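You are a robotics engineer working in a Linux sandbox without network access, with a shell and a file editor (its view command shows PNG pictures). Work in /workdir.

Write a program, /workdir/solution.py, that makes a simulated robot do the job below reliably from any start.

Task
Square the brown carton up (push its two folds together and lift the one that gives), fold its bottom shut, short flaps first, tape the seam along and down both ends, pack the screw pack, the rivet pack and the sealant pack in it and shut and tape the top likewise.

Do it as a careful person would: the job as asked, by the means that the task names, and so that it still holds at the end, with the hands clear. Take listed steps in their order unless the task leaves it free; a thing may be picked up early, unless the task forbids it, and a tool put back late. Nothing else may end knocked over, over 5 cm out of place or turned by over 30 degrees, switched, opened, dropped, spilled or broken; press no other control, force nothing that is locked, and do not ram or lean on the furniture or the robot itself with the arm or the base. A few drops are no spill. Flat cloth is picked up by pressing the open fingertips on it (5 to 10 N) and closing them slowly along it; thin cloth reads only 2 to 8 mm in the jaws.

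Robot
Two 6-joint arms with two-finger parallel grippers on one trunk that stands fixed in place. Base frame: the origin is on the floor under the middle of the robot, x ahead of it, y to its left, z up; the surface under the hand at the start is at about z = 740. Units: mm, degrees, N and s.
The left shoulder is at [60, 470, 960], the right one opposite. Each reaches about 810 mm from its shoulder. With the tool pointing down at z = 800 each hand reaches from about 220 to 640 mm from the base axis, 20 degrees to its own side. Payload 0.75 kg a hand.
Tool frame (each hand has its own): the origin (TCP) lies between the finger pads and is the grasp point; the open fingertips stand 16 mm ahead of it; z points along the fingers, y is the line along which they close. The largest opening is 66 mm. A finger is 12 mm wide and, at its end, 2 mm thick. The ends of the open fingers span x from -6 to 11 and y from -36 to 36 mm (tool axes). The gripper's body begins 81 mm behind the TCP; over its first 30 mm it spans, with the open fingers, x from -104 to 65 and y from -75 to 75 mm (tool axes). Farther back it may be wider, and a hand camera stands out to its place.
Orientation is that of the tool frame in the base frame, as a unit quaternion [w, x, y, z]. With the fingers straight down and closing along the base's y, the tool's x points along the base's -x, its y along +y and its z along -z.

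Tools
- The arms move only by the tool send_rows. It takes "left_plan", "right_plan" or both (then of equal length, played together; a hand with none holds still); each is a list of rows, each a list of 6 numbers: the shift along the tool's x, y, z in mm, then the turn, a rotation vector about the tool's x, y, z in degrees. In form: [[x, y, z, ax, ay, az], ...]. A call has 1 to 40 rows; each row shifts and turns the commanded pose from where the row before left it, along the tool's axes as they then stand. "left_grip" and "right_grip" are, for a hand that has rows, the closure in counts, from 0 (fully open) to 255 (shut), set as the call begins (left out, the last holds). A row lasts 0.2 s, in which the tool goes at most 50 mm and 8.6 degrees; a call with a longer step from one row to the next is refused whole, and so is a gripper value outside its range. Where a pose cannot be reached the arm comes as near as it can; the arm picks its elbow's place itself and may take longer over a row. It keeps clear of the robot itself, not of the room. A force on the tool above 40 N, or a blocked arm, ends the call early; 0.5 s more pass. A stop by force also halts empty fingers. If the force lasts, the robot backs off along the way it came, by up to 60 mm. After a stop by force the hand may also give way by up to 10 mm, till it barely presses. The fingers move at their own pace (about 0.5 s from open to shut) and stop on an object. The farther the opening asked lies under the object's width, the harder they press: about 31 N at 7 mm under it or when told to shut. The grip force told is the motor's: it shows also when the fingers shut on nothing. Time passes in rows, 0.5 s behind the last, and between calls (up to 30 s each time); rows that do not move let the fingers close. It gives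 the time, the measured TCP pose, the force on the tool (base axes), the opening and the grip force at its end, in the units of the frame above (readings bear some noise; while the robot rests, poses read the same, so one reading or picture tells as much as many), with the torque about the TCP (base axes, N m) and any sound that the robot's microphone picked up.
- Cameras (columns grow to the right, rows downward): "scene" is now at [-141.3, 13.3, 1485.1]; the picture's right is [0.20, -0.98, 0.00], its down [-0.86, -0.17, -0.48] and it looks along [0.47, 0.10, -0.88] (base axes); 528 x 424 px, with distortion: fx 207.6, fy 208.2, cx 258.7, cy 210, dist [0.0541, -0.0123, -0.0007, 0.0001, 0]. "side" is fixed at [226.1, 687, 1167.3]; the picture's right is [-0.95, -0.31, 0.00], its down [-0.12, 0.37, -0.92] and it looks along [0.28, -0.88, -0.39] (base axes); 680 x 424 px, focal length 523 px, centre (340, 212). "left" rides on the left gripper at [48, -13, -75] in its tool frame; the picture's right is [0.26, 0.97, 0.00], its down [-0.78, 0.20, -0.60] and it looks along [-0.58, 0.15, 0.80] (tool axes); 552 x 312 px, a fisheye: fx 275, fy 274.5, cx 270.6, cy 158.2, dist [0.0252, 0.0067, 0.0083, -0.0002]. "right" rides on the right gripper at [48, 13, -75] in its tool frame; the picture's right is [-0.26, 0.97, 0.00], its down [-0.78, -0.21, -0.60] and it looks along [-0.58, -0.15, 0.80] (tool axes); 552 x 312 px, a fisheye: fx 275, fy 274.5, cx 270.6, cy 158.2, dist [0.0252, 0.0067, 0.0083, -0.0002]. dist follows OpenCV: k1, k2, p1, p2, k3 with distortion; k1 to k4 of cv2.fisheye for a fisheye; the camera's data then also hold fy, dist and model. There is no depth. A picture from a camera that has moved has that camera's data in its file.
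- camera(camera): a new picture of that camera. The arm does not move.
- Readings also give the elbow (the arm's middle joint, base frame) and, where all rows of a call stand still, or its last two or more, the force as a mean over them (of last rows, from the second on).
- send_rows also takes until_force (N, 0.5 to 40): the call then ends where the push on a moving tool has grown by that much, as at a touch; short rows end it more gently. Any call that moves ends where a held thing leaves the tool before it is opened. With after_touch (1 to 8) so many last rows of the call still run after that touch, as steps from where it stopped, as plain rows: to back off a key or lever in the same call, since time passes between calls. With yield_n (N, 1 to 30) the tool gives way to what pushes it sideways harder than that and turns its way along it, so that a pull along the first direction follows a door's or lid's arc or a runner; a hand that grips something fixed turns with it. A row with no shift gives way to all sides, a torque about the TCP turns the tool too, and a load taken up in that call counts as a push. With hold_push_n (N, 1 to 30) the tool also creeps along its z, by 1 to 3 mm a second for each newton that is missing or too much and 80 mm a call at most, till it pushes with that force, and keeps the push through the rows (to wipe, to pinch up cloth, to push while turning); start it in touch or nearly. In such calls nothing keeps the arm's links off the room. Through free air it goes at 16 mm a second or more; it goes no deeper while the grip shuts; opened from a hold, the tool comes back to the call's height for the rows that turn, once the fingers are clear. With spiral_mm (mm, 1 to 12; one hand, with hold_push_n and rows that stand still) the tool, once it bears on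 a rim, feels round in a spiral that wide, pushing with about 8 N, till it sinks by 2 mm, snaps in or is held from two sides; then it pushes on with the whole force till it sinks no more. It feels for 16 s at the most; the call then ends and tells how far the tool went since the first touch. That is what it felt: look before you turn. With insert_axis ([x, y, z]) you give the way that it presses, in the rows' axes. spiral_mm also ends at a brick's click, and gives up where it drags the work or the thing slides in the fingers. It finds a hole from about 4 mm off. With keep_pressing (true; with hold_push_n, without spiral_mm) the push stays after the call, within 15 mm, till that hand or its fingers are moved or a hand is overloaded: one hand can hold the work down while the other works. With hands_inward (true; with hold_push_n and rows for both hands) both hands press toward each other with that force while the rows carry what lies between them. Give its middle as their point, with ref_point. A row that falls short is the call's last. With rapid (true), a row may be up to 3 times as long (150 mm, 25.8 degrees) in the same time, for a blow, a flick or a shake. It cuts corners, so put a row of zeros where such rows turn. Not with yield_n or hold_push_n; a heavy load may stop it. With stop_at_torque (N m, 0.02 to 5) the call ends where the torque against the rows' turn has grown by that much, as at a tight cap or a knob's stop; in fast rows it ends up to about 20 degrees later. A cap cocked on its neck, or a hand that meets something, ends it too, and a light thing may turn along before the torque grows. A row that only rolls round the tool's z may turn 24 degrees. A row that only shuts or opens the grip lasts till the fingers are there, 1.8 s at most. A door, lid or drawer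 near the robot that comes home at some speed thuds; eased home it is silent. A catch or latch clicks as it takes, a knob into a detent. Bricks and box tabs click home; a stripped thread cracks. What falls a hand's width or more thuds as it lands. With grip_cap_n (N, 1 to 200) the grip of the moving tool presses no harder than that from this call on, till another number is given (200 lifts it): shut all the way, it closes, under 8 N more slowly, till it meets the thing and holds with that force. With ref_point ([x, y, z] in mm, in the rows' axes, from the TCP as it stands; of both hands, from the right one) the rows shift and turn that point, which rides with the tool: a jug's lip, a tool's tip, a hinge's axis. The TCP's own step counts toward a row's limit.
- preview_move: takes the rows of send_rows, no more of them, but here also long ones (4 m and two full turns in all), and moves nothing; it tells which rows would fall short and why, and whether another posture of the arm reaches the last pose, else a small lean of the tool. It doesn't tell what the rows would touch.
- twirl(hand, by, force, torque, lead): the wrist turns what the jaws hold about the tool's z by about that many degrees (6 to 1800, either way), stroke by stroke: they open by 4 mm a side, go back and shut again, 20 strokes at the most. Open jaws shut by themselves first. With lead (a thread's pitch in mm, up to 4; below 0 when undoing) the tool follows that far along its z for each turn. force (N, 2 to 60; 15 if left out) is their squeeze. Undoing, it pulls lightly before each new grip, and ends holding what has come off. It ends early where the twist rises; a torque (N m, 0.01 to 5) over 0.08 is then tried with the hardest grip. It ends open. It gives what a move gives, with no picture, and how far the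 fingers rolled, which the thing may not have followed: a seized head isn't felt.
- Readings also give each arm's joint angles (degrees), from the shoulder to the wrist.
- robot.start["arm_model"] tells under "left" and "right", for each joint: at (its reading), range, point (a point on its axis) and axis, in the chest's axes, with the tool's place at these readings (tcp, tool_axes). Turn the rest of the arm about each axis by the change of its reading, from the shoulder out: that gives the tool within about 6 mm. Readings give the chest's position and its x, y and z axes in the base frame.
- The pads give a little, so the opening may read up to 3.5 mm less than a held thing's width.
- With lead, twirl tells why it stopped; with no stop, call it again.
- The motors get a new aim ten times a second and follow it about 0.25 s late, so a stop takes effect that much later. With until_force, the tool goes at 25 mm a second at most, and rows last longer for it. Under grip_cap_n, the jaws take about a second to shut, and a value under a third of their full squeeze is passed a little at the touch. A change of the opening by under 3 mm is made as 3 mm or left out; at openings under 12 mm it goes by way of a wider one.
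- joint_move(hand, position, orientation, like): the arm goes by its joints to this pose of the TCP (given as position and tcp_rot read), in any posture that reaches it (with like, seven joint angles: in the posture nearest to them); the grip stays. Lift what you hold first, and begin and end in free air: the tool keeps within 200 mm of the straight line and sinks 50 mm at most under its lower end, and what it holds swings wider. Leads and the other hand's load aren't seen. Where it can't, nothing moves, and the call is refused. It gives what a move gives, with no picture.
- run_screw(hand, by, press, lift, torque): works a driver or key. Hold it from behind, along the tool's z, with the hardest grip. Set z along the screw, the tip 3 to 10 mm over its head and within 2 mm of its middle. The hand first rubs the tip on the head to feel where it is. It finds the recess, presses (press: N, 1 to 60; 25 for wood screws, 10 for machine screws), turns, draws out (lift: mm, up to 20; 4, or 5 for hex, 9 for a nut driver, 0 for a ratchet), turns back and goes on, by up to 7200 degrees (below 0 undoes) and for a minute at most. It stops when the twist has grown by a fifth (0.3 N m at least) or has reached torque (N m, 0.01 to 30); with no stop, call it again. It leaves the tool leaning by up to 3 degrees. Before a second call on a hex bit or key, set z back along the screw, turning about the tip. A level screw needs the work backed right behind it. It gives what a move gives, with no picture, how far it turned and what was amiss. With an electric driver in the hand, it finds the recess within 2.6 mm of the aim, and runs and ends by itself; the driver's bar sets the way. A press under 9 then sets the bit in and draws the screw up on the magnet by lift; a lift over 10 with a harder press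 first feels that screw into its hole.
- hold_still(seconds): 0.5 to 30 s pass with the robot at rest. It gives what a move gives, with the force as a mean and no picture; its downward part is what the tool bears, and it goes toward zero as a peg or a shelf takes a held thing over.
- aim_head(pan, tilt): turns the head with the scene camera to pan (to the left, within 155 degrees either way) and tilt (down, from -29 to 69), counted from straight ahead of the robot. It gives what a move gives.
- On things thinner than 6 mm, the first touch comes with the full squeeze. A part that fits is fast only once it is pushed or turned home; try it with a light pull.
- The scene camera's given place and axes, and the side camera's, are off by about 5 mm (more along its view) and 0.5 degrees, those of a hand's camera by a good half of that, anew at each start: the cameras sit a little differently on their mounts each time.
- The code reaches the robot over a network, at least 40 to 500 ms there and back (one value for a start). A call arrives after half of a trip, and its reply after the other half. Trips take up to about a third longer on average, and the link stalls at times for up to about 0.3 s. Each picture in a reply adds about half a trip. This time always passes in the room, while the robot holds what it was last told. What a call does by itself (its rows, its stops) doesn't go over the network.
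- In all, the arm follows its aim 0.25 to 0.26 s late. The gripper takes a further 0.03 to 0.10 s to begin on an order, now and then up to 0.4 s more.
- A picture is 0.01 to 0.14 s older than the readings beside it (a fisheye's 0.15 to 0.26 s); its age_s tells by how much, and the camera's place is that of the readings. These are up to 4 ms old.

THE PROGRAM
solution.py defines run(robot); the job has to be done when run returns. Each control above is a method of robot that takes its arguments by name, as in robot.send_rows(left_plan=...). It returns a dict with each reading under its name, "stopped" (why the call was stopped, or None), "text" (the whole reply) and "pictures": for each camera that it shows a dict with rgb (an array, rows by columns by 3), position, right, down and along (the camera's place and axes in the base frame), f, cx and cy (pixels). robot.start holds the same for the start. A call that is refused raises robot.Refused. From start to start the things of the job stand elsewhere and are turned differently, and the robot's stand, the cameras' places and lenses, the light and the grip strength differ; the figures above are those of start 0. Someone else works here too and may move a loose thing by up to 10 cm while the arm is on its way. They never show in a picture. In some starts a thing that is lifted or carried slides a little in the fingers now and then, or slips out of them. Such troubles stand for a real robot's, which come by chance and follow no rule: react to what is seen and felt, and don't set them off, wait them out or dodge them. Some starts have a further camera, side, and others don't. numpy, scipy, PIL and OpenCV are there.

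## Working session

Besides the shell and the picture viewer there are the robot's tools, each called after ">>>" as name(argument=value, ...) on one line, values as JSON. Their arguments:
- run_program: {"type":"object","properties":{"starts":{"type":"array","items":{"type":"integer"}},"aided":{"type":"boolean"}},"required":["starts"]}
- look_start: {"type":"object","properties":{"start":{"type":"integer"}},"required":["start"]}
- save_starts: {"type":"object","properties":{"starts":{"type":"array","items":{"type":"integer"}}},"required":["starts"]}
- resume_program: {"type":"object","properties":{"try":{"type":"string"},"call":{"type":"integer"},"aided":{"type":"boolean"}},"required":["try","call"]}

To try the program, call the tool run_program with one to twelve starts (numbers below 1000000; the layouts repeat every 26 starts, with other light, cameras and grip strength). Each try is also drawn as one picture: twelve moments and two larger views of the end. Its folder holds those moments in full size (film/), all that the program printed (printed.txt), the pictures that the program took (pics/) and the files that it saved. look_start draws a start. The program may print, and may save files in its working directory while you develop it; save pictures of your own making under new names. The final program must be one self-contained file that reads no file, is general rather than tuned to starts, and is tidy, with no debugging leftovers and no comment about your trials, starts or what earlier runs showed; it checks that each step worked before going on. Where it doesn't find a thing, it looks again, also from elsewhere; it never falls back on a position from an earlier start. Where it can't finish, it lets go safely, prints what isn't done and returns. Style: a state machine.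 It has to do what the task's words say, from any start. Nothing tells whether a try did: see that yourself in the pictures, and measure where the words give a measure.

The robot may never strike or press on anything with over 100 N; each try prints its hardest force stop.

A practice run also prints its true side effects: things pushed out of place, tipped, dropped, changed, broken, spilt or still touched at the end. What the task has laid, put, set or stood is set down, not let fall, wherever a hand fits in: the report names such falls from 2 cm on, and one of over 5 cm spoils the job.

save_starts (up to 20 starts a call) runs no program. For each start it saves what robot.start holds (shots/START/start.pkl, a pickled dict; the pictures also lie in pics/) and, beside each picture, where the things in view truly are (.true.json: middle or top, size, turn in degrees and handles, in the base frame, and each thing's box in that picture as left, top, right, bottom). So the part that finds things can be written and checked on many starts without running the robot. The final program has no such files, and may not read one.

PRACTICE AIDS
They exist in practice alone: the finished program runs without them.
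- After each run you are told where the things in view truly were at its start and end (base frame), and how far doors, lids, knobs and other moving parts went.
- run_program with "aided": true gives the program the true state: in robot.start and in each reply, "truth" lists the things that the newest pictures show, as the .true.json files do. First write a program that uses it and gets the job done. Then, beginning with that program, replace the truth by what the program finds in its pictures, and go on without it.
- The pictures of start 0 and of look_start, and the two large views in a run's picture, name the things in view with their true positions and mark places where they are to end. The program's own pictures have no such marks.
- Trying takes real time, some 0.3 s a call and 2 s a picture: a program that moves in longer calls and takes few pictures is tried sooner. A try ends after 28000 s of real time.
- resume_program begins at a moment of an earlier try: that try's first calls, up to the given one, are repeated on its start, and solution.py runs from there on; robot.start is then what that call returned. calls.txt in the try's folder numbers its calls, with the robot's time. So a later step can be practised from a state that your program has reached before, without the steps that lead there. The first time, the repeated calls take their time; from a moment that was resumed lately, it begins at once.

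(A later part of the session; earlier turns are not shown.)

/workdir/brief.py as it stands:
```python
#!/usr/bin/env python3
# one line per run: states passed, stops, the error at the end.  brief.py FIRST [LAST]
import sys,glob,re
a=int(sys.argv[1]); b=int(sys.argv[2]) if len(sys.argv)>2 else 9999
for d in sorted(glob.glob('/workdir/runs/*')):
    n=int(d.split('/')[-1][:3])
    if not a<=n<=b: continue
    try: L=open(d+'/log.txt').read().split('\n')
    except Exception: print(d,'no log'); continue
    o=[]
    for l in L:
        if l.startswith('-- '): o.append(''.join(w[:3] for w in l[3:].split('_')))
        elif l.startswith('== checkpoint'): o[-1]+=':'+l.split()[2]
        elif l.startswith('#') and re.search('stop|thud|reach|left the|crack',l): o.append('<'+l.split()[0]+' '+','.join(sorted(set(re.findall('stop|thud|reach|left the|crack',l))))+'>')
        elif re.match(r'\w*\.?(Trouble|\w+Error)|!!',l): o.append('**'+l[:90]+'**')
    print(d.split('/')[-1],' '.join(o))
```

>>> run_program(starts=[26,27,28,30,32,33,36,37], aided=true)

```text
start 26: the program ran to its end; ended at 786 s after 373 calls; force stops 0; side effects: parcel screws is still touched; parcel rivets is still touched; parcel sealant is still touched; picture: runs/090_start26/film.png
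truly, at the start (base frame, mm): brown carton middle [480.0, -120.0, 742.0], turned -119.0 degrees; screw pack middle [335.0, 146.0, 760.0], turned -3.0 degrees; brown carton inside top [441.0, -99.0, 828.0], turned -119.0 degrees; rivet pack middle [428.0, 231.0, 758.0], turned -87.0 degrees; sealant pack middle [552.0, 128.0, 757.0], turned -63.0 degrees; brown carton back bottom flap middle [316.0, -225.0, 752.0], turned to 0.0 degrees (shut 90.0, open 0.0); brown carton front bottom flap middle [398.0, -76.0, 742.0], turned to 0.0 degrees (shut 90.0, open 0.0); brown carton left bottom flap middle [418.0, -47.0, 749.0], turned to 0.0 degrees (shut 90.0, open 0.0); brown carton right bottom flap middle [303.0, -257.0, 745.0], turned to -0.0 degrees (shut 90.0, open 0.0); brown carton back wall middle [399.0, -270.0, 752.0], turned to 178.0 degrees (shut 90.0, open 0.0); brown carton left wall middle [497.0, -90.0, 749.0], turned to 2.0 degrees (shut 90.0, open 0.0); brown carton back top flap middle [481.0, -315.0, 752.0], turned to 0.0 degrees (shut 90.0, open 0.0); brown carton front top flap middle [562.0, -165.0, 742.0], turned to 0.0 degrees (shut 90.0, open 0.0); brown carton left top flap middle [576.0, -133.0, 749.0], turned to 0.0 degrees (shut 90.0, open 0.0)
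truly, at the end (base frame, mm): brown carton middle [336.0, -181.0, 876.0], turned -72.0 degrees; screw pack middle [83.0, -89.0, 853.0], turned -90.0 degrees; brown carton inside top [419.0, -154.0, 921.0], turned -72.0 degrees; rivet pack middle [87.0, -1.0, 851.0], turned -90.0 degrees; sealant pack middle [80.0, 90.0, 850.0], turned -90.0 degrees; brown carton right bottom flap middle [444.0, -229.0, 923.0], turned to 90.0 degrees (shut 90.0, open 0.0); brown carton right wall middle [458.0, -270.0, 876.0], turned to 89.6 degrees (shut 90.0, open 0.0); brown carton front bottom flap middle [377.0, -168.0, 927.0], turned to 90.2 degrees (shut 90.0, open 0.0); brown carton back bottom flap middle [460.0, -141.0, 927.0], turned to 90.3 degrees (shut 90.0, open 0.0); red tape gun middle [477.0, -535.0, 769.0], turned -3.0 degrees; brown carton right top flap middle [457.0, -270.0, 787.0], turned to 0.3 degrees (shut 90.0, open 0.0)
truly, parts that move: brown carton back bottom flap turns from 90 (shut) to 0 (open) degrees: 0 at the start, -8.6 to 90.3 on the way, 90.3 at the end; brown carton front bottom flap turns from 90 (shut) to 0 (open) degrees: 0 at the start, -0.4 to 90.3 on the way, 90.2 at the end; brown carton left bottom flap turns from 90 (shut) to 0 (open) degrees: 0 at the start, 0 to 100.1 on the way, 90 at the end; brown carton right bottom flap turns from 90 (shut) to 0 (open) degrees: -0 at the start, -0 to 108.1 on the way, 90 at the end; brown carton back wall turns from 90 (shut) to 0 (open) degrees: 178 at the start, 88.7 to 178 on the way, 90.4 at the end; brown carton left wall turns from 90 (shut) to 0 (open) degrees: 2 at the start, 2 to 91.3 on the way, 89.6 at the end; brown carton back top flap turns from 90 (shut) to 0 (open) degrees: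 0 at the start, -1.5 to 3.2 on the way, 1.3 at the end; brown carton front top flap turns from 90 (shut) to 0 (open) degrees: 0 at the start, -1.7 to 4.5 on the way, -0.7 at the end
Not done: shutting and taping its bottom, packing the screw pack, packing the rivet pack, packing the sealant pack, shutting and taping its top

start 27: the program ran to its end; ended at 684 s after 323 calls; force stops 0; side effects: parcel screws is still touched; parcel rivets is still touched; parcel sealant is still touched; picture: runs/090_start27/film.png
truly, at the start (base frame, mm): brown carton middle [392.0, -99.0, 742.0], turned -58.0 degrees; screw pack middle [377.0, 96.0, 760.0], turned -120.0 degrees; brown carton inside top [354.0, -122.0, 828.0], turned -58.0 degrees; rivet pack middle [428.0, 209.0, 758.0], turned -78.0 degrees; sealant pack middle [591.0, 114.0, 757.0], turned -32.0 degrees; brown carton back bottom flap middle [402.0, -292.0, 752.0], turned to 0.0 degrees (shut 90.0, open 0.0); brown carton back wall middle [482.0, -243.0, 752.0], turned to 178.0 degrees (shut 90.0, open 0.0); brown carton right bottom flap middle [424.0, -320.0, 745.0], turned to -0.0 degrees (shut 90.0, open 0.0); brown carton right wall middle [500.0, -273.0, 745.0], turned to 2.0 degrees (shut 90.0, open 0.0); brown carton front bottom flap middle [312.0, -148.0, 742.0], turned to 0.0 degrees (shut 90.0, open 0.0); brown carton back top flap middle [561.0, -194.0, 752.0], turned to 0.0 degrees (shut 90.0, open 0.0); brown carton left bottom flap middle [297.0, -116.0, 749.0], turned to 0.0 degrees (shut 90.0, open 0.0); brown carton left wall middle [374.0, -69.0, 749.0], turned to 2.0 degrees (shut 90.0, open 0.0); brown carton right top flap middle [577.0, -225.0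, 745.0], turned to -0.0 degrees (shut 90.0, open 0.0); brown carton left top flap middle [450.0, -21.0, 749.0], turned to 0.0 degrees (shut 90.0, open 0.0); brown carton front top flap middle [472.0, -49.0, 742.0], turned to 0.0 degrees (shut 90.0, open 0.0)
truly, at the end (base frame, mm): brown carton middle [320.0, -199.0, 876.0], turned -74.0 degrees; screw pack middle [77.0, -86.0, 853.0], turned -90.0 degrees; brown carton inside top [403.0, -175.0, 921.0], turned -74.0 degrees; rivet pack middle [75.0, 4.0, 851.0], turned -90.0 degrees; sealant pack middle [74.0, 98.0, 850.0], turned -91.0 degrees; brown carton right bottom flap middle [426.0, -253.0, 923.0], turned to 90.0 degrees (shut 90.0, open 0.0); brown carton right wall middle [437.0, -295.0, 876.0], turned to 88.4 degrees (shut 90.0, open 0.0); brown carton front bottom flap middle [361.0, -187.0, 927.0], turned to 90.3 degrees (shut 90.0, open 0.0); brown carton back bottom flap middle [446.0, -168.0, 927.0], turned to 90.2 degrees (shut 90.0, open 0.0); red tape gun middle [428.0, -517.0, 769.0], turned 0.0 degrees; brown carton right top flap middle [437.0, -294.0, 787.0], turned to 0.3 degrees (shut 90.0, open 0.0); brown carton left bottom flap middle [381.0, -102.0, 923.0], turned to 90.0 degrees (shut 90.0, open 0.0); brown carton back wall middle [488.0, -156.0, 876.0], turned to 91.6 degrees (shut 90.0, open 0.0)
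truly, parts that move: brown carton back bottom flap turns from 90 (shut) to 0 (open) degrees: 0 at the start, -8.6 to 90.3 on the way, 90.2 at the end; brown carton back wall turns from 90 (shut) to 0 (open) degrees: 178 at the start, 89.2 to 178 on the way, 91.6 at the end; brown carton right bottom flap turns from 90 (shut) to 0 (open) degrees: -0 at the start, -0 to 106.7 on the way, 90 at the end; brown carton right wall turns from 90 (shut) to 0 (open) degrees: 2 at the start, 2 to 90.8 on the way, 88.4 at the end; brown carton front bottom flap turns from 90 (shut) to 0 (open) degrees: 0 at the start, -0.2 to 90.3 on the way, 90.3 at the end; brown carton back top flap turns from 90 (shut) to 0 (open) degrees: 0 at the start, -1.8 to 2.9 on the way, 1 at the end; brown carton left bottom flap turns from 90 (shut) to 0 (open) degrees: 0 at the start, 0 to 95.2 on the way, 90 at the end; brown carton left wall turns from 90 (shut) to 0 (open) degrees: 2 at the start, 2 to 90.8 on the way, 88.4 at the end
Not done: shutting and taping its bottom, packing the screw pack, packing the rivet pack, packing the sealant pack, shutting and taping its top

start 28: the program ran to its end; ended at 1362 s after 592 calls; force stops 0; side effects: none; picture: runs/090_start28/film.png
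truly, at the start (base frame, mm): brown carton middle [519.0, -160.0, 742.0], turned -111.0 degrees; screw pack middle [329.0, 69.0, 760.0], turned 140.0 degrees; brown carton inside top [478.0, -145.0, 828.0], turned -111.0 degrees; rivet pack middle [476.0, 123.0, 758.0], turned -118.0 degrees; sealant pack middle [469.0, 36.0, 757.0], turned -80.0 degrees; brown carton back bottom flap middle [372.0, -286.0, 752.0], turned to 0.0 degrees (shut 90.0, open 0.0); brown carton right bottom flap middle [363.0, -321.0, 745.0], turned to -0.0 degrees (shut 90.0, open 0.0); brown carton front bottom flap middle [432.0, -127.0, 742.0], turned to 0.0 degrees (shut 90.0, open 0.0); brown carton back wall middle [460.0, -319.0, 752.0], turned to 178.0 degrees (shut 90.0, open 0.0); brown carton left bottom flap middle [448.0, -96.0, 749.0], turned to 0.0 degrees (shut 90.0, open 0.0); brown carton left wall middle [532.0, -127.0, 749.0], turned to 2.0 degrees (shut 90.0, open 0.0); brown carton back top flap middle [548.0, -352.0, 752.0], turned to 0.0 degrees (shut 90.0, open 0.0); brown carton front top flap middle [607.0, -193.0, 742.0], turned to 0.0 degrees (shut 90.0, open 0.0); brown carton left top flap middle [616.0, -159.0, 749.0], turned to 0.0 degrees (shut 90.0, open 0.0)
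truly, at the end (base frame, mm): brown carton middle [492.0, -144.0, 792.0], turned -75.0 degrees; brown carton right top flap middle [428.0, -245.0, 839.0], turned to 90.0 degrees (shut 90.0, open 0.0); brown carton right wall middle [440.0, -287.0, 792.0], turned to 88.3 degrees (shut 90.0, open 0.0); brown carton back top flap middle [367.0, -182.0, 843.0], turned to 90.2 degrees (shut 90.0, open 0.0); red tape gun middle [478.0, -616.0, 769.0], turned 12.0 degrees
truly, parts that move: brown carton back bottom flap turns from 90 (shut) to 0 (open) degrees: 0 at the start, -7.4 to 90.3 on the way, 90 at the end; brown carton right bottom flap turns from 90 (shut) to 0 (open) degrees: -0 at the start, -0 to 105 on the way, 89.7 at the end; brown carton front bottom flap turns from 90 (shut) to 0 (open) degrees: 0 at the start, -1.2 to 90.3 on the way, 90 at the end; brown carton back wall turns from 90 (shut) to 0 (open) degrees: 178 at the start, 88.9 to 178 on the way, 91.7 at the end; brown carton left bottom flap turns from 90 (shut) to 0 (open) degrees: 0 at the start, 0 to 98 on the way, 89.7 at the end; brown carton left wall turns from 90 (shut) to 0 (open) degrees: 2 at the start, 2 to 91.1 on the way, 88.3 at the end; brown carton back top flap turns from 90 (shut) to 0 (open) degrees: 0 at the start, -1.2 to 90.3 on the way, 90.2 at the end; brown carton front top flap turns from 90 (shut) to 0 (open) degrees: 0 at the start, -3.2 to 90.3 on the way, 90.3 at the end

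start 30: the program ran to its end; ended at 429 s after 220 calls; force stops 0; side effects: parcel screws is still touched; parcel rivets is still touched; parcel sealant is still touched; picture: runs/090_start30/film.png
truly, at the start (base frame, mm): brown carton middle [463.0, -76.0, 742.0], turned -105.0 degrees; screw pack middle [347.0, 114.0, 760.0], turned 108.0 degrees; brown carton inside top [420.0, -64.0, 828.0], turned -105.0 degrees; rivet pack middle [449.0, 223.0, 758.0], turned -109.0 degrees; sealant pack middle [495.0, 122.0, 757.0], turned -85.0 degrees; brown carton front bottom flap middle [372.0, -51.0, 742.0], turned to 0.0 degrees (shut 90.0, open 0.0); brown carton back bottom flap middle [328.0, -215.0, 752.0], turned to 0.0 degrees (shut 90.0, open 0.0); brown carton left bottom flap middle [385.0, -18.0, 749.0], turned to 0.0 degrees (shut 90.0, open 0.0); brown carton right bottom flap middle [323.0, -250.0, 745.0], turned to -0.0 degrees (shut 90.0, open 0.0); brown carton back wall middle [419.0, -240.0, 752.0], turned to 178.0 degrees (shut 90.0, open 0.0); brown carton left wall middle [472.0, -42.0, 749.0], turned to 2.0 degrees (shut 90.0, open 0.0); brown carton front top flap middle [553.0, -100.0, 742.0], turned to 0.0 degrees (shut 90.0, open 0.0); brown carton left top flap middle [559.0, -65.0, 749.0], turned to 0.0 degrees (shut 90.0, open 0.0); brown carton back top flap middle [509.0, -264.0, 752.0], turned to 0.0 degrees (shut 90.0, open 0.0)
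truly, at the end (base frame, mm): brown carton middle [311.0, -188.0, 876.0], turned -69.0 degrees; screw pack middle [82.0, -93.0, 853.0], turned 90.0 degrees; brown carton inside top [392.0, -157.0, 921.0], turned -69.0 degrees; rivet pack middle [83.0, -4.0, 851.0], turned -90.0 degrees; sealant pack middle [84.0, 86.0, 850.0], turned -90.0 degrees; brown carton right bottom flap middle [438.0, -278.0, 966.0], turned to -0.9 degrees (shut 90.0, open 0.0); brown carton front bottom flap middle [309.0, -188.0, 970.0], turned to -2.0 degrees (shut 90.0, open 0.0); brown carton right wall middle [438.0, -277.0, 876.0], turned to 85.2 degrees (shut 90.0, open 0.0); brown carton back bottom flap middle [477.0, -139.0, 970.0], turned to -0.0 degrees (shut 90.0, open 0.0); red tape gun middle [478.0, -518.0, 769.0], turned 1.0 degrees; brown carton right top flap middle [437.0, -277.0, 787.0], turned to 0.4 degrees (shut 90.0, open 0.0)
truly, parts that move: brown carton front bottom flap turns from 90 (shut) to 0 (open) degrees: 0 at the start, -4.1 to 6.7 on the way, -2 at the end; brown carton back bottom flap turns from 90 (shut) to 0 (open) degrees: 0 at the start, -8.5 to 1.6 on the way, -0 at the end; brown carton left bottom flap turns from 90 (shut) to 0 (open) degrees: 0 at the start, 0 to 88.6 on the way, 47.2 at the end; brown carton right bottom flap turns from 90 (shut) to 0 (open) degrees: -0 at the start, -0.9 to -0 on the way, -0.9 at the end; brown carton back wall turns from 90 (shut) to 0 (open) degrees: 178 at the start, 84.7 to 178 on the way, 94.8 at the end; brown carton left wall turns from 90 (shut) to 0 (open) degrees: 2 at the start, 2 to 95.3 on the way, 85.2 at the end; brown carton front top flap turns from 90 (shut) to 0 (open) degrees: 0 at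 the start, 0 to 1.5 on the way, 1.2 at the end; brown carton left top flap turns from 90 (shut) to 0 (open) degrees: 0 at the start, -0.3 to 0 on the way, -0.3 at the end
Not done: shutting and taping its bottom, packing the screw pack, packing the rivet pack, packing the sealant pack, shutting and taping its top

start 32: the program ran to its end; ended at 999 s after 473 calls; force stops 0; side effects: shirt was pushed out of place; picture: runs/090_start32/film.png
truly, at the start (base frame, mm): screw pack middle [325.0, -59.0, 760.0], turned -176.0 degrees; brown carton inside top [520.0, -322.0, 829.0], turned -89.0 degrees; rivet pack middle [403.0, 58.0, 758.0], turned -75.0 degrees; sealant pack middle [571.0, -24.0, 757.0], turned 172.0 degrees; brown carton front bottom flap middle [471.0, -323.0, 742.0], turned to 0.1 degrees (shut 90.0, open 0.0); brown carton left bottom flap middle [474.0, -288.0, 749.0], turned to 0.0 degrees (shut 90.0, open 0.0); brown carton back bottom flap middle [474.0, -493.0, 752.0], turned to 0.0 degrees (shut 90.0, open 0.0); brown carton right bottom flap middle [479.0, -528.0, 745.0], turned to -0.0 degrees (shut 90.0, open 0.0); brown carton left wall middle [564.0, -286.0, 749.0], turned to 2.0 degrees (shut 90.0, open 0.0); brown carton back wall middle [568.0, -491.0, 752.0], turned to 178.0 degrees (shut 90.0, open 0.0)
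truly, at the end (base frame, mm): brown carton middle [487.0, -142.0, 792.0], turned -76.0 degrees; brown carton right top flap middle [421.0, -241.0, 839.0], turned to 90.0 degrees (shut 90.0, open 0.0); brown carton right wall middle [432.0, -283.0, 792.0], turned to 89.0 degrees (shut 90.0, open 0.0)
truly, parts that move: brown carton front bottom flap turns from 90 (shut) to 0 (open) degrees: 0.1 at the start, -1 to 90.3 on the way, 90 at the end; brown carton left bottom flap turns from 90 (shut) to 0 (open) degrees: 0 at the start, 0 to 98 on the way, 89.7 at the end; brown carton back bottom flap turns from 90 (shut) to 0 (open) degrees: 0 at the start, -9.4 to 90.3 on the way, 90 at the end; brown carton right bottom flap turns from 90 (shut) to 0 (open) degrees: -0 at the start, -0.5 to 107.9 on the way, 89.7 at the end; brown carton left wall turns from 90 (shut) to 0 (open) degrees: 2 at the start, 2 to 91.2 on the way, 89 at the end; brown carton back wall turns from 90 (shut) to 0 (open) degrees: 178 at the start, 88.8 to 178 on the way, 91 at the end; brown carton left top flap turns from 90 (shut) to 0 (open) degrees: 0 at the start, 0 to 108.3 on the way, 90 at the end; brown carton front top flap turns from 90 (shut) to 0 (open) degrees: 0 at the start, -3.5 to 90.3 on the way, 90.3 at the end

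start 33: the program ran to its end; ended at 242 s after 130 calls; force stops 0; side effects: parcel screws is still touched; parcel rivets is still touched; picture: runs/090_start33/film.png
truly, at the start (base frame, mm): brown carton middle [438.0, -223.0, 742.0], turned -87.0 degrees; screw pack middle [332.0, -5.0, 760.0], turned -50.0 degrees; brown carton inside top [393.0, -226.0, 828.0], turned -87.0 degrees; rivet pack middle [456.0, 118.0, 758.0], turned -74.0 degrees; sealant pack middle [535.0, 8.0, 757.0], turned -88.0 degrees; brown carton left bottom flap middle [346.0, -193.0, 749.0], turned to 0.0 degrees (shut 90.0, open 0.0); brown carton left wall middle [436.0, -188.0, 749.0], turned to 2.0 degrees (shut 90.0, open 0.0); brown carton front bottom flap middle [344.0, -228.0, 742.0], turned to 0.0 degrees (shut 90.0, open 0.0); brown carton left top flap middle [526.0, -184.0, 749.0], turned to 0.0 degrees (shut 90.0, open 0.0); brown carton back bottom flap middle [352.0, -398.0, 752.0], turned to 0.0 degrees (shut 90.0, open 0.0); brown carton front top flap middle [531.0, -219.0, 742.0], turned to 0.0 degrees (shut 90.0, open 0.0); brown carton back wall middle [446.0, -393.0, 752.0], turned to 178.0 degrees (shut 90.0, open 0.0); brown carton right bottom flap middle [358.0, -433.0, 745.0], turned to -0.0 degrees (shut 90.0, open 0.0); brown carton right wall middle [448.0, -428.0, 745.0], turned to 2.0 degrees (shut 90.0, open 0.0); brown carton back top flap middle [540.0, -388.0, 752.0], turned to 0.0 degrees (shut 90.0, open 0.0); brown carton right top flap middle [538.0, -424.0, 745.0], turned to -0.0 degrees (shut 90.0, open 0.0)
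truly, at the end (base frame, mm): screw pack middle [79.0, -84.0, 853.0], turned -91.0 degrees; brown carton inside top [393.0, -226.0, 828.0], turned -87.0 degrees; rivet pack middle [78.0, 5.0, 851.0], turned -91.0 degrees; sealant pack middle [535.0, 8.0, 757.0], turned -88.0 degrees; brown carton back bottom flap middle [352.0, -398.0, 752.0], turned to 0.0 degrees (shut 90.0, open 0.0); brown carton right bottom flap middle [358.0, -433.0, 745.0], turned to -0.0 degrees (shut 90.0, open 0.0); brown carton back wall middle [446.0, -393.0, 752.0], turned to 178.0 degrees (shut 90.0, open 0.0); brown carton right wall middle [448.0, -428.0, 745.0], turned to 2.0 degrees (shut 90.0, open 0.0)
truly, parts that move: brown carton left bottom flap turns from 90 (shut) to 0 (open) degrees: 0 at the start, 0 to 0 on the way, 0 at the end; brown carton left wall turns from 90 (shut) to 0 (open) degrees: 2 at the start, 2 to 2 on the way, 2 at the end; brown carton front bottom flap turns from 90 (shut) to 0 (open) degrees: 0 at the start, 0 to 0 on the way, 0 at the end; brown carton left top flap turns from 90 (shut) to 0 (open) degrees: 0 at the start, 0 to 0 on the way, 0 at the end; brown carton back bottom flap turns from 90 (shut) to 0 (open) degrees: 0 at the start, 0 to 0 on the way, 0 at the end; brown carton front top flap turns from 90 (shut) to 0 (open) degrees: 0 at the start, 0 to 0 on the way, 0 at the end; brown carton back wall turns from 90 (shut) to 0 (open) degrees: 178 at the start, 178 to 178 on the way, 178 at the end; brown carton right bottom flap turns from 90 (shut) to 0 (open) degrees: -0 at the start, -0 to -0 on the way, -0 at the end
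Not done: squaring the carton up, shutting and taping its bottom, packing the screw pack, packing the rivet pack, packing the sealant pack, shutting and taping its top

start 36: the program ran to its end; ended at 997 s after 466 calls; force stops 0; side effects: none; picture: runs/090_start36/film.png
truly, at the start (base frame, mm): brown carton middle [469.0, -230.0, 742.0], turned -119.0 degrees; screw pack middle [309.0, 0.0, 760.0], turned -179.0 degrees; brown carton inside top [430.0, -209.0, 828.0], turned -119.0 degrees; rivet pack middle [390.0, 85.0, 758.0], turned -95.0 degrees; sealant pack middle [537.0, 41.0, 757.0], turned -8.0 degrees; brown carton back wall middle [387.0, -379.0, 752.0], turned to 178.0 degrees (shut 90.0, open 0.0); brown carton back top flap middle [469.0, -425.0, 752.0], turned to 0.0 degrees (shut 90.0, open 0.0); brown carton back bottom flap middle [305.0, -334.0, 752.0], turned to 0.0 degrees (shut 90.0, open 0.0); brown carton front top flap middle [551.0, -276.0, 742.0], turned to 0.0 degrees (shut 90.0, open 0.0); brown carton left wall middle [486.0, -200.0, 749.0], turned to 2.0 degrees (shut 90.0, open 0.0); brown carton left top flap middle [564.0, -243.0, 749.0], turned to 0.0 degrees (shut 90.0, open 0.0); brown carton right bottom flap middle [291.0, -367.0, 745.0], turned to -0.0 degrees (shut 90.0, open 0.0); brown carton front bottom flap middle [386.0, -185.0, 742.0], turned to 0.0 degrees (shut 90.0, open 0.0); brown carton left bottom flap middle [407.0, -156.0, 749.0], turned to 0.0 degrees (shut 90.0, open 0.0); red tape gun middle [370.0, -634.0, 769.0], turned 5.0 degrees; carton leaflet middle [760.0, -178.0, 873.0], turned -89.0 degrees
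truly, at the end (base frame, mm): brown carton middle [488.0, -142.0, 792.0], turned -77.0 degrees; brown carton right top flap middle [420.0, -241.0, 839.0], turned to 90.0 degrees (shut 90.0, open 0.0); brown carton right wall middle [431.0, -283.0, 792.0], turned to 88.4 degrees (shut 90.0, open 0.0); red tape gun middle [366.0, -636.0, 769.0], turned 4.0 degrees; brown carton back top flap middle [362.0, -176.0, 843.0], turned to 90.2 degrees (shut 90.0, open 0.0)
truly, parts that move: brown carton back wall turns from 90 (shut) to 0 (open) degrees: 178 at the start, 88.1 to 178 on the way, 91.6 at the end; brown carton back top flap turns from 90 (shut) to 0 (open) degrees: 0 at the start, -1.7 to 90.3 on the way, 90.2 at the end; brown carton back bottom flap turns from 90 (shut) to 0 (open) degrees: 0 at the start, -8.6 to 90.3 on the way, 90 at the end; brown carton front top flap turns from 90 (shut) to 0 (open) degrees: 0 at the start, -1.6 to 90.3 on the way, 90.3 at the end; brown carton left wall turns from 90 (shut) to 0 (open) degrees: 2 at the start, 2 to 91.9 on the way, 88.4 at the end; brown carton left top flap turns from 90 (shut) to 0 (open) degrees: 0 at the start, -0.2 to 111.6 on the way, 90 at the end; brown carton right bottom flap turns from 90 (shut) to 0 (open) degrees: -0 at the start, -0 to 118.1 on the way, 89.7 at the end; brown carton front bottom flap turns from 90 (shut) to 0 (open) degrees: 0 at the start, -1.3 to 90.3 on the way, 90 at the end

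start 37: the program ran to its end; ended at 952 s after 402 calls; force stops 0; side effects: parcel screws is still touched; parcel rivets is still touched; parcel sealant is still touched; picture: runs/090_start37/film.png
truly, at the start (base frame, mm): brown carton middle [416.0, -131.0, 742.0], turned -64.0 degrees; screw pack middle [409.0, 117.0, 760.0], turned 150.0 degrees; brown carton inside top [376.0, -150.0, 828.0], turned -64.0 degrees; rivet pack middle [459.0, 238.0, 758.0], turned -93.0 degrees; sealant pack middle [581.0, 156.0, 757.0], turned -44.0 degrees; brown carton left bottom flap middle [320.0, -138.0, 749.0], turned to 0.0 degrees (shut 90.0, open 0.0); brown carton left wall middle [401.0, -99.0, 749.0], turned to 2.0 degrees (shut 90.0, open 0.0); brown carton left top flap middle [482.0, -60.0, 749.0], turned to 0.0 degrees (shut 90.0, open 0.0); brown carton front bottom flap middle [332.0, -172.0, 742.0], turned to 0.0 degrees (shut 90.0, open 0.0); brown carton front top flap middle [501.0, -90.0, 742.0], turned to 0.0 degrees (shut 90.0, open 0.0); brown carton back bottom flap middle [406.0, -324.0, 752.0], turned to 0.0 degrees (shut 90.0, open 0.0); brown carton back wall middle [491.0, -283.0, 752.0], turned to 178.0 degrees (shut 90.0, open 0.0); brown carton right bottom flap middle [425.0, -354.0, 745.0], turned to -0.0 degrees (shut 90.0, open 0.0)
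truly, at the end (base frame, mm): brown carton middle [324.0, -200.0, 876.0], turned -74.0 degrees; screw pack middle [73.0, -92.0, 853.0], turned 89.0 degrees; brown carton inside top [408.0, -176.0, 921.0], turned -74.0 degrees; rivet pack middle [77.0, -5.0, 851.0], turned -90.0 degrees; sealant pack middle [71.0, 84.0, 850.0], turned -90.0 degrees; brown carton right bottom flap middle [430.0, -253.0, 923.0], turned to 90.0 degrees (shut 90.0, open 0.0); brown carton right wall middle [441.0, -295.0, 876.0], turned to 88.9 degrees (shut 90.0, open 0.0); brown carton front bottom flap middle [366.0, -188.0, 927.0], turned to 90.2 degrees (shut 90.0, open 0.0); brown carton back bottom flap middle [451.0, -167.0, 927.0], turned to 90.3 degrees (shut 90.0, open 0.0); red tape gun middle [439.0, -525.0, 769.0], turned 3.0 degrees; brown carton right top flap middle [441.0, -295.0, 787.0], turned to 0.4 degrees (shut 90.0, open 0.0); brown carton left bottom flap middle [386.0, -102.0, 923.0], turned to 90.0 degrees (shut 90.0, open 0.0); brown carton back wall middle [492.0, -156.0, 876.0], turned to 91.1 degrees (shut 90.0, open 0.0)
truly, parts that move: brown carton left bottom flap turns from 90 (shut) to 0 (open) degrees: 0 at the start, 0 to 98.1 on the way, 90 at the end; brown carton left wall turns from 90 (shut) to 0 (open) degrees: 2 at the start, 2 to 90.8 on the way, 88.9 at the end; brown carton left top flap turns from 90 (shut) to 0 (open) degrees: 0 at the start, -0.4 to 0 on the way, -0.3 at the end; brown carton front bottom flap turns from 90 (shut) to 0 (open) degrees: 0 at the start, -0.5 to 90.3 on the way, 90.2 at the end; brown carton front top flap turns from 90 (shut) to 0 (open) degrees: 0 at the start, -1.7 to 3.1 on the way, -0 at the end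; brown carton back bottom flap turns from 90 (shut) to 0 (open) degrees: 0 at the start, -8.5 to 90.3 on the way, 90.3 at the end; brown carton back wall turns from 90 (shut) to 0 (open) degrees: 178 at the start, 89.2 to 178 on the way, 91.1 at the end; brown carton right bottom flap turns from 90 (shut) to 0 (open) degrees: -0 at the start, -0.4 to 109.1 on the way, 90 at the end
Not done: shutting and taping its bottom, packing the screw pack, packing the rivet pack, packing the sealant pack, shutting and taping its top
```

```bash
cd /workdir && ./brief.py 90 | cut -c1-1300
```

```text
090_start26 sur:47 cleben:66 cleben **!! dev.Trouble: the rivet pack is no longer where it was**:77 rec:81 cleben:100 cleben:120 cleben:122 shifla:127 shifla:132 shifla:134 squ:149 sta:159 ove:166 follef:173 folrig:186 follon:203 keeshu:206 fetgun:219 seagun:227 taprigend:234 tapsea:241 taplefend:253 retgun:261 chesea:271 shuaga:279 keeshu:282 fetgun:295 seagun:303 taprigend:310 tapsea:317 taplefend:328 retgun <#332 reach>:339 chesea:349 shuaga **!! dev.Trouble: the right hand cannot get to [ 560. -300. 1074.]**:359 rec:362 chesea:372 **!! gave up**
090_start27 sur:47 cleben:66 cleben:85 cleben:105 cleben:107 shifla:112 shifla:117 shifla:119 squ:134 sta:144 ove:151 follef:158 folrig:171 follon:188 keeshu:191 fetgun:204 seagun:212 taprigend:219 tapsea:226 taplefend:238 retgun:246 chesea:256 shuaga:264 keeshu:267 fetgun **!! dev.Trouble: the right hand cannot get to [ 425. -538.  846.]**:272 rec:279 chesea:289 shuaga:297 keeshu:300 fetgun **!! dev.Trouble: the right hand cannot get to [ 424. -539.  846.]**:305 rec:312 chesea:322 **!! gave up**
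090_start28 sur:47 cleben:66 cleben:86 cleben:106 cleben:108 shifla:113 shifla:118 shifla:120 squ:135 sta:145 ove:152 follef:159 folrig:172 follon:189 keeshu:192 fetgun:205 seagun:213 taprigend:220 tapsea:227 taplefend:240 retgun:248 chesea:258 tipove:265 setupr:273 pac:295 checon:301 pac:323 checon:329 pac:351 checon:357 foltop:365 follon:382 keeshu:385 fetgun:398 seagun:406 taprigend:414 tapsea:421 taplefend:430 retgun:438 chesea:444 shuaga:452 keeshu:455 fetgun:468 seagun:476 taprigend:484 tapsea:492 taplefend:501 retgun:509 chesea:515 shuaga:523 keeshu:526 fetgun:539 seagun:547 taprigend:555 tapsea:563 taplefend:574 retgun:582 chesea:592 **!! DONE**
090_start30 sur:47 cleben:66 cleben:86 cleben:105 cleben:107 shifla:112 shifla:117 shifla:119 squ:134 sta:144 ove:151 follef:158 folrig **!! dev.Trouble: the left hand has missed its flap**:163 rec:170 ove:177 follef:184 folrig **!! dev.Trouble: the left hand has missed its flap**:189 rec:196 ove:203 follef:210 folrig **!! dev.Trouble: the left hand has missed its flap**:215 **!! gave up**
090_start32 sur:47 cleben:67 cleben:87 cleben:106 cleben:108 shifla:113 shifla:118 shifla:123 shifla:128 shifla:133 shifla:135 squ:150 sta:160 ove:167 follef:174 folrig:187 follon:204 keeshu:207 fetgun:221 seagun:229 taprigend:236 tapsea:243 taplefend:259 retgun:267 chesea:277 tipove:284 setupr:292 pac:314 checon:320 pac:342 checon:348 pac:371 checon:377 foltop:385 follon:402 keeshu:405 fetgun:418 seagun:426 taprigend:433 tapsea:440 taplefend:452 retgun <#456 reach>:463 chesea:473 **!! DONE**
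090_start33 sur:47 cleben:67 cleben:86 cleben **!! dev.Trouble: the sealant pack is no longer where it was**:97 rec:101 cleben **!! dev.Trouble: the sealant pack is no longer where it was**:112 rec:116 cleben **!! dev.Trouble: the sealant pack is no longer where it was**:127 **!! gave up**
090_start36 sur:50 cleben:69 cleben:88 cleben:107 cleben:109 shifla:114 shifla:119 shifla:124 shifla:129 shifla:131 squ:146 sta:156 ove <#157 reach>:166 follef:173 folrig:186 follon:203 keeshu:206 fetgun:219 seagun:227 taprigend:234 tapsea:241 taplefend:252 retgun:260 chesea:270 tipove:277 setupr:285 pac:307 checon:313 pac:335 checon:341 pac:363 checon:369 foltop:377 follon <#382 left the,stop>:395 keeshu:398 fetgun:413 seagun:421 taprigend:428 tapsea:435 taplefend:446 retgun:454 chesea:466 **!! DONE**
090_start37 sur:47 cleben:66 cleben:85 cleben:105 cleben:107 shifla:112 shifla:114 squ:129 sta:139 ove:146 follef:153 folrig:166 follon:183 keeshu:186 fetgun:199 seagun:207 taprigend:214 tapsea:221 taplefend:232 retgun:240 chesea:250 shuaga:258 keeshu:261 fetgun:274 seagun:282 taprigend:289 tapsea:296 taplefend:307 retgun:315 chesea:325 shuaga:333 keeshu:336 fetgun:349 seagun:357 taprigend:365 tapsea:372 taplefend:383 retgun:391 chesea:401 **!! gave up**
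```

```bash
cd /workdir && ls && ls runs | tail -20 && wc -l src/*.py && grep "tape \[" runs/090*/log.txt | cut -c1-200
```

```text
brief.py
dry.py
ed.py
exp
jerr.py
last.sh
lg.sh
mont.py
pics
push.py
res.sh
roller.py
runs
shots
solution.py
src
src_bak10
src_bak11
src_bak7
src_bak8
src_bak9
start0
summ.py
touch.py
v
whole.py
085_start31
085_start34
085_start35
086_start27
086_start28
086_start29
086_start31
086_start34
086_start35
087_start31
088_start29
089_start35
090_start26
090_start27
090_start28
090_start30
090_start32
090_start33
090_start36
090_start37
  211 src/arms.py
  141 src/base.py
  181 src/calib.py
  119 src/fit.py
  127 src/flaps.py
  466 src/job.py
  186 src/senses.py
  110 src/shapes.py
   84 src/view.py
 1625 total
runs/090_start26/log.txt:      tape [175 184 185 182 232 229 231]
runs/090_start26/log.txt:      tape [147 144 131 102 307 308 311]
runs/090_start26/log.txt:      tape [178 182 187 181 228 230 229]
runs/090_start26/log.txt:      tape [143 136 117 91 313 308 308]
runs/090_start26/log.txt:      tape [178 180 187 179 213 215 217]
runs/090_start26/log.txt:      tape [147 142 122 93 305 305 301]
runs/090_start27/log.txt:      tape [182 190 190 178 226 224 223]
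runs/090_start27/log.txt:      tape [128 126 114 89 277 272 266]
runs/090_start27/log.txt:      tape [176 184 189 177 226 229 225]
runs/090_start27/log.txt:      tape [128 124 109 82 281 278 273]
runs/090_start27/log.txt:      tape [180 186 189 179 229 224 224]
runs/090_start27/log.txt:      tape [127 124 113 87 278 276 275]
runs/090_start28/log.txt:      tape [170 175 176 161 245 246 245]
runs/090_start28/log.txt:      tape [147 146 136 119 312 316 314]
runs/090_start28/log.txt:      tape [178 181 174 156 96 96 96]
runs/090_start28/log.txt:      tape [181 181 168 149 94 93 93]
runs/090_start28/log.txt:      tape [179 179 169 148 195 198 201]
runs/090_start28/log.txt:      tape [162 163 154 142 295 296 295]
runs/090_start32/log.txt:      tape [169 176 180 170 229 225 225]
runs/090_start32/log.txt:      tape [148 149 144 126 278 273 281]
runs/090_start32/log.txt:      tape [167 163 155 143 202 203 202]
runs/090_start32/log.txt:      tape [161 157 154 138 268 267 263]
runs/090_start36/log.txt:      tape [176 186 192 182 224 222 225]
runs/090_start36/log.txt:      tape [144 144 140 129 327 327 325]
runs/090_start36/log.txt:      tape [185 196 194 182 216 214 221]
runs/090_start36/log.txt:      tape [161 162 163 160 327 326 328]
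runs/090_start37/log.txt:      tape [183 193 196 182 229 226 233]
runs/090_start37/log.txt:      tape [128 124 109 83 341 334 332]
runs/090_start37/log.txt:      tape [185 191 193 179 218 217 222]
runs/090_start37/log.txt:      tape [129 126 113 88 329 325 321]
runs/090_start37/log.txt:      tape [180 191 193 178 225 231 230]
runs/090_start37/log.txt:      tape [128 126 116 94 329 326 323]
```

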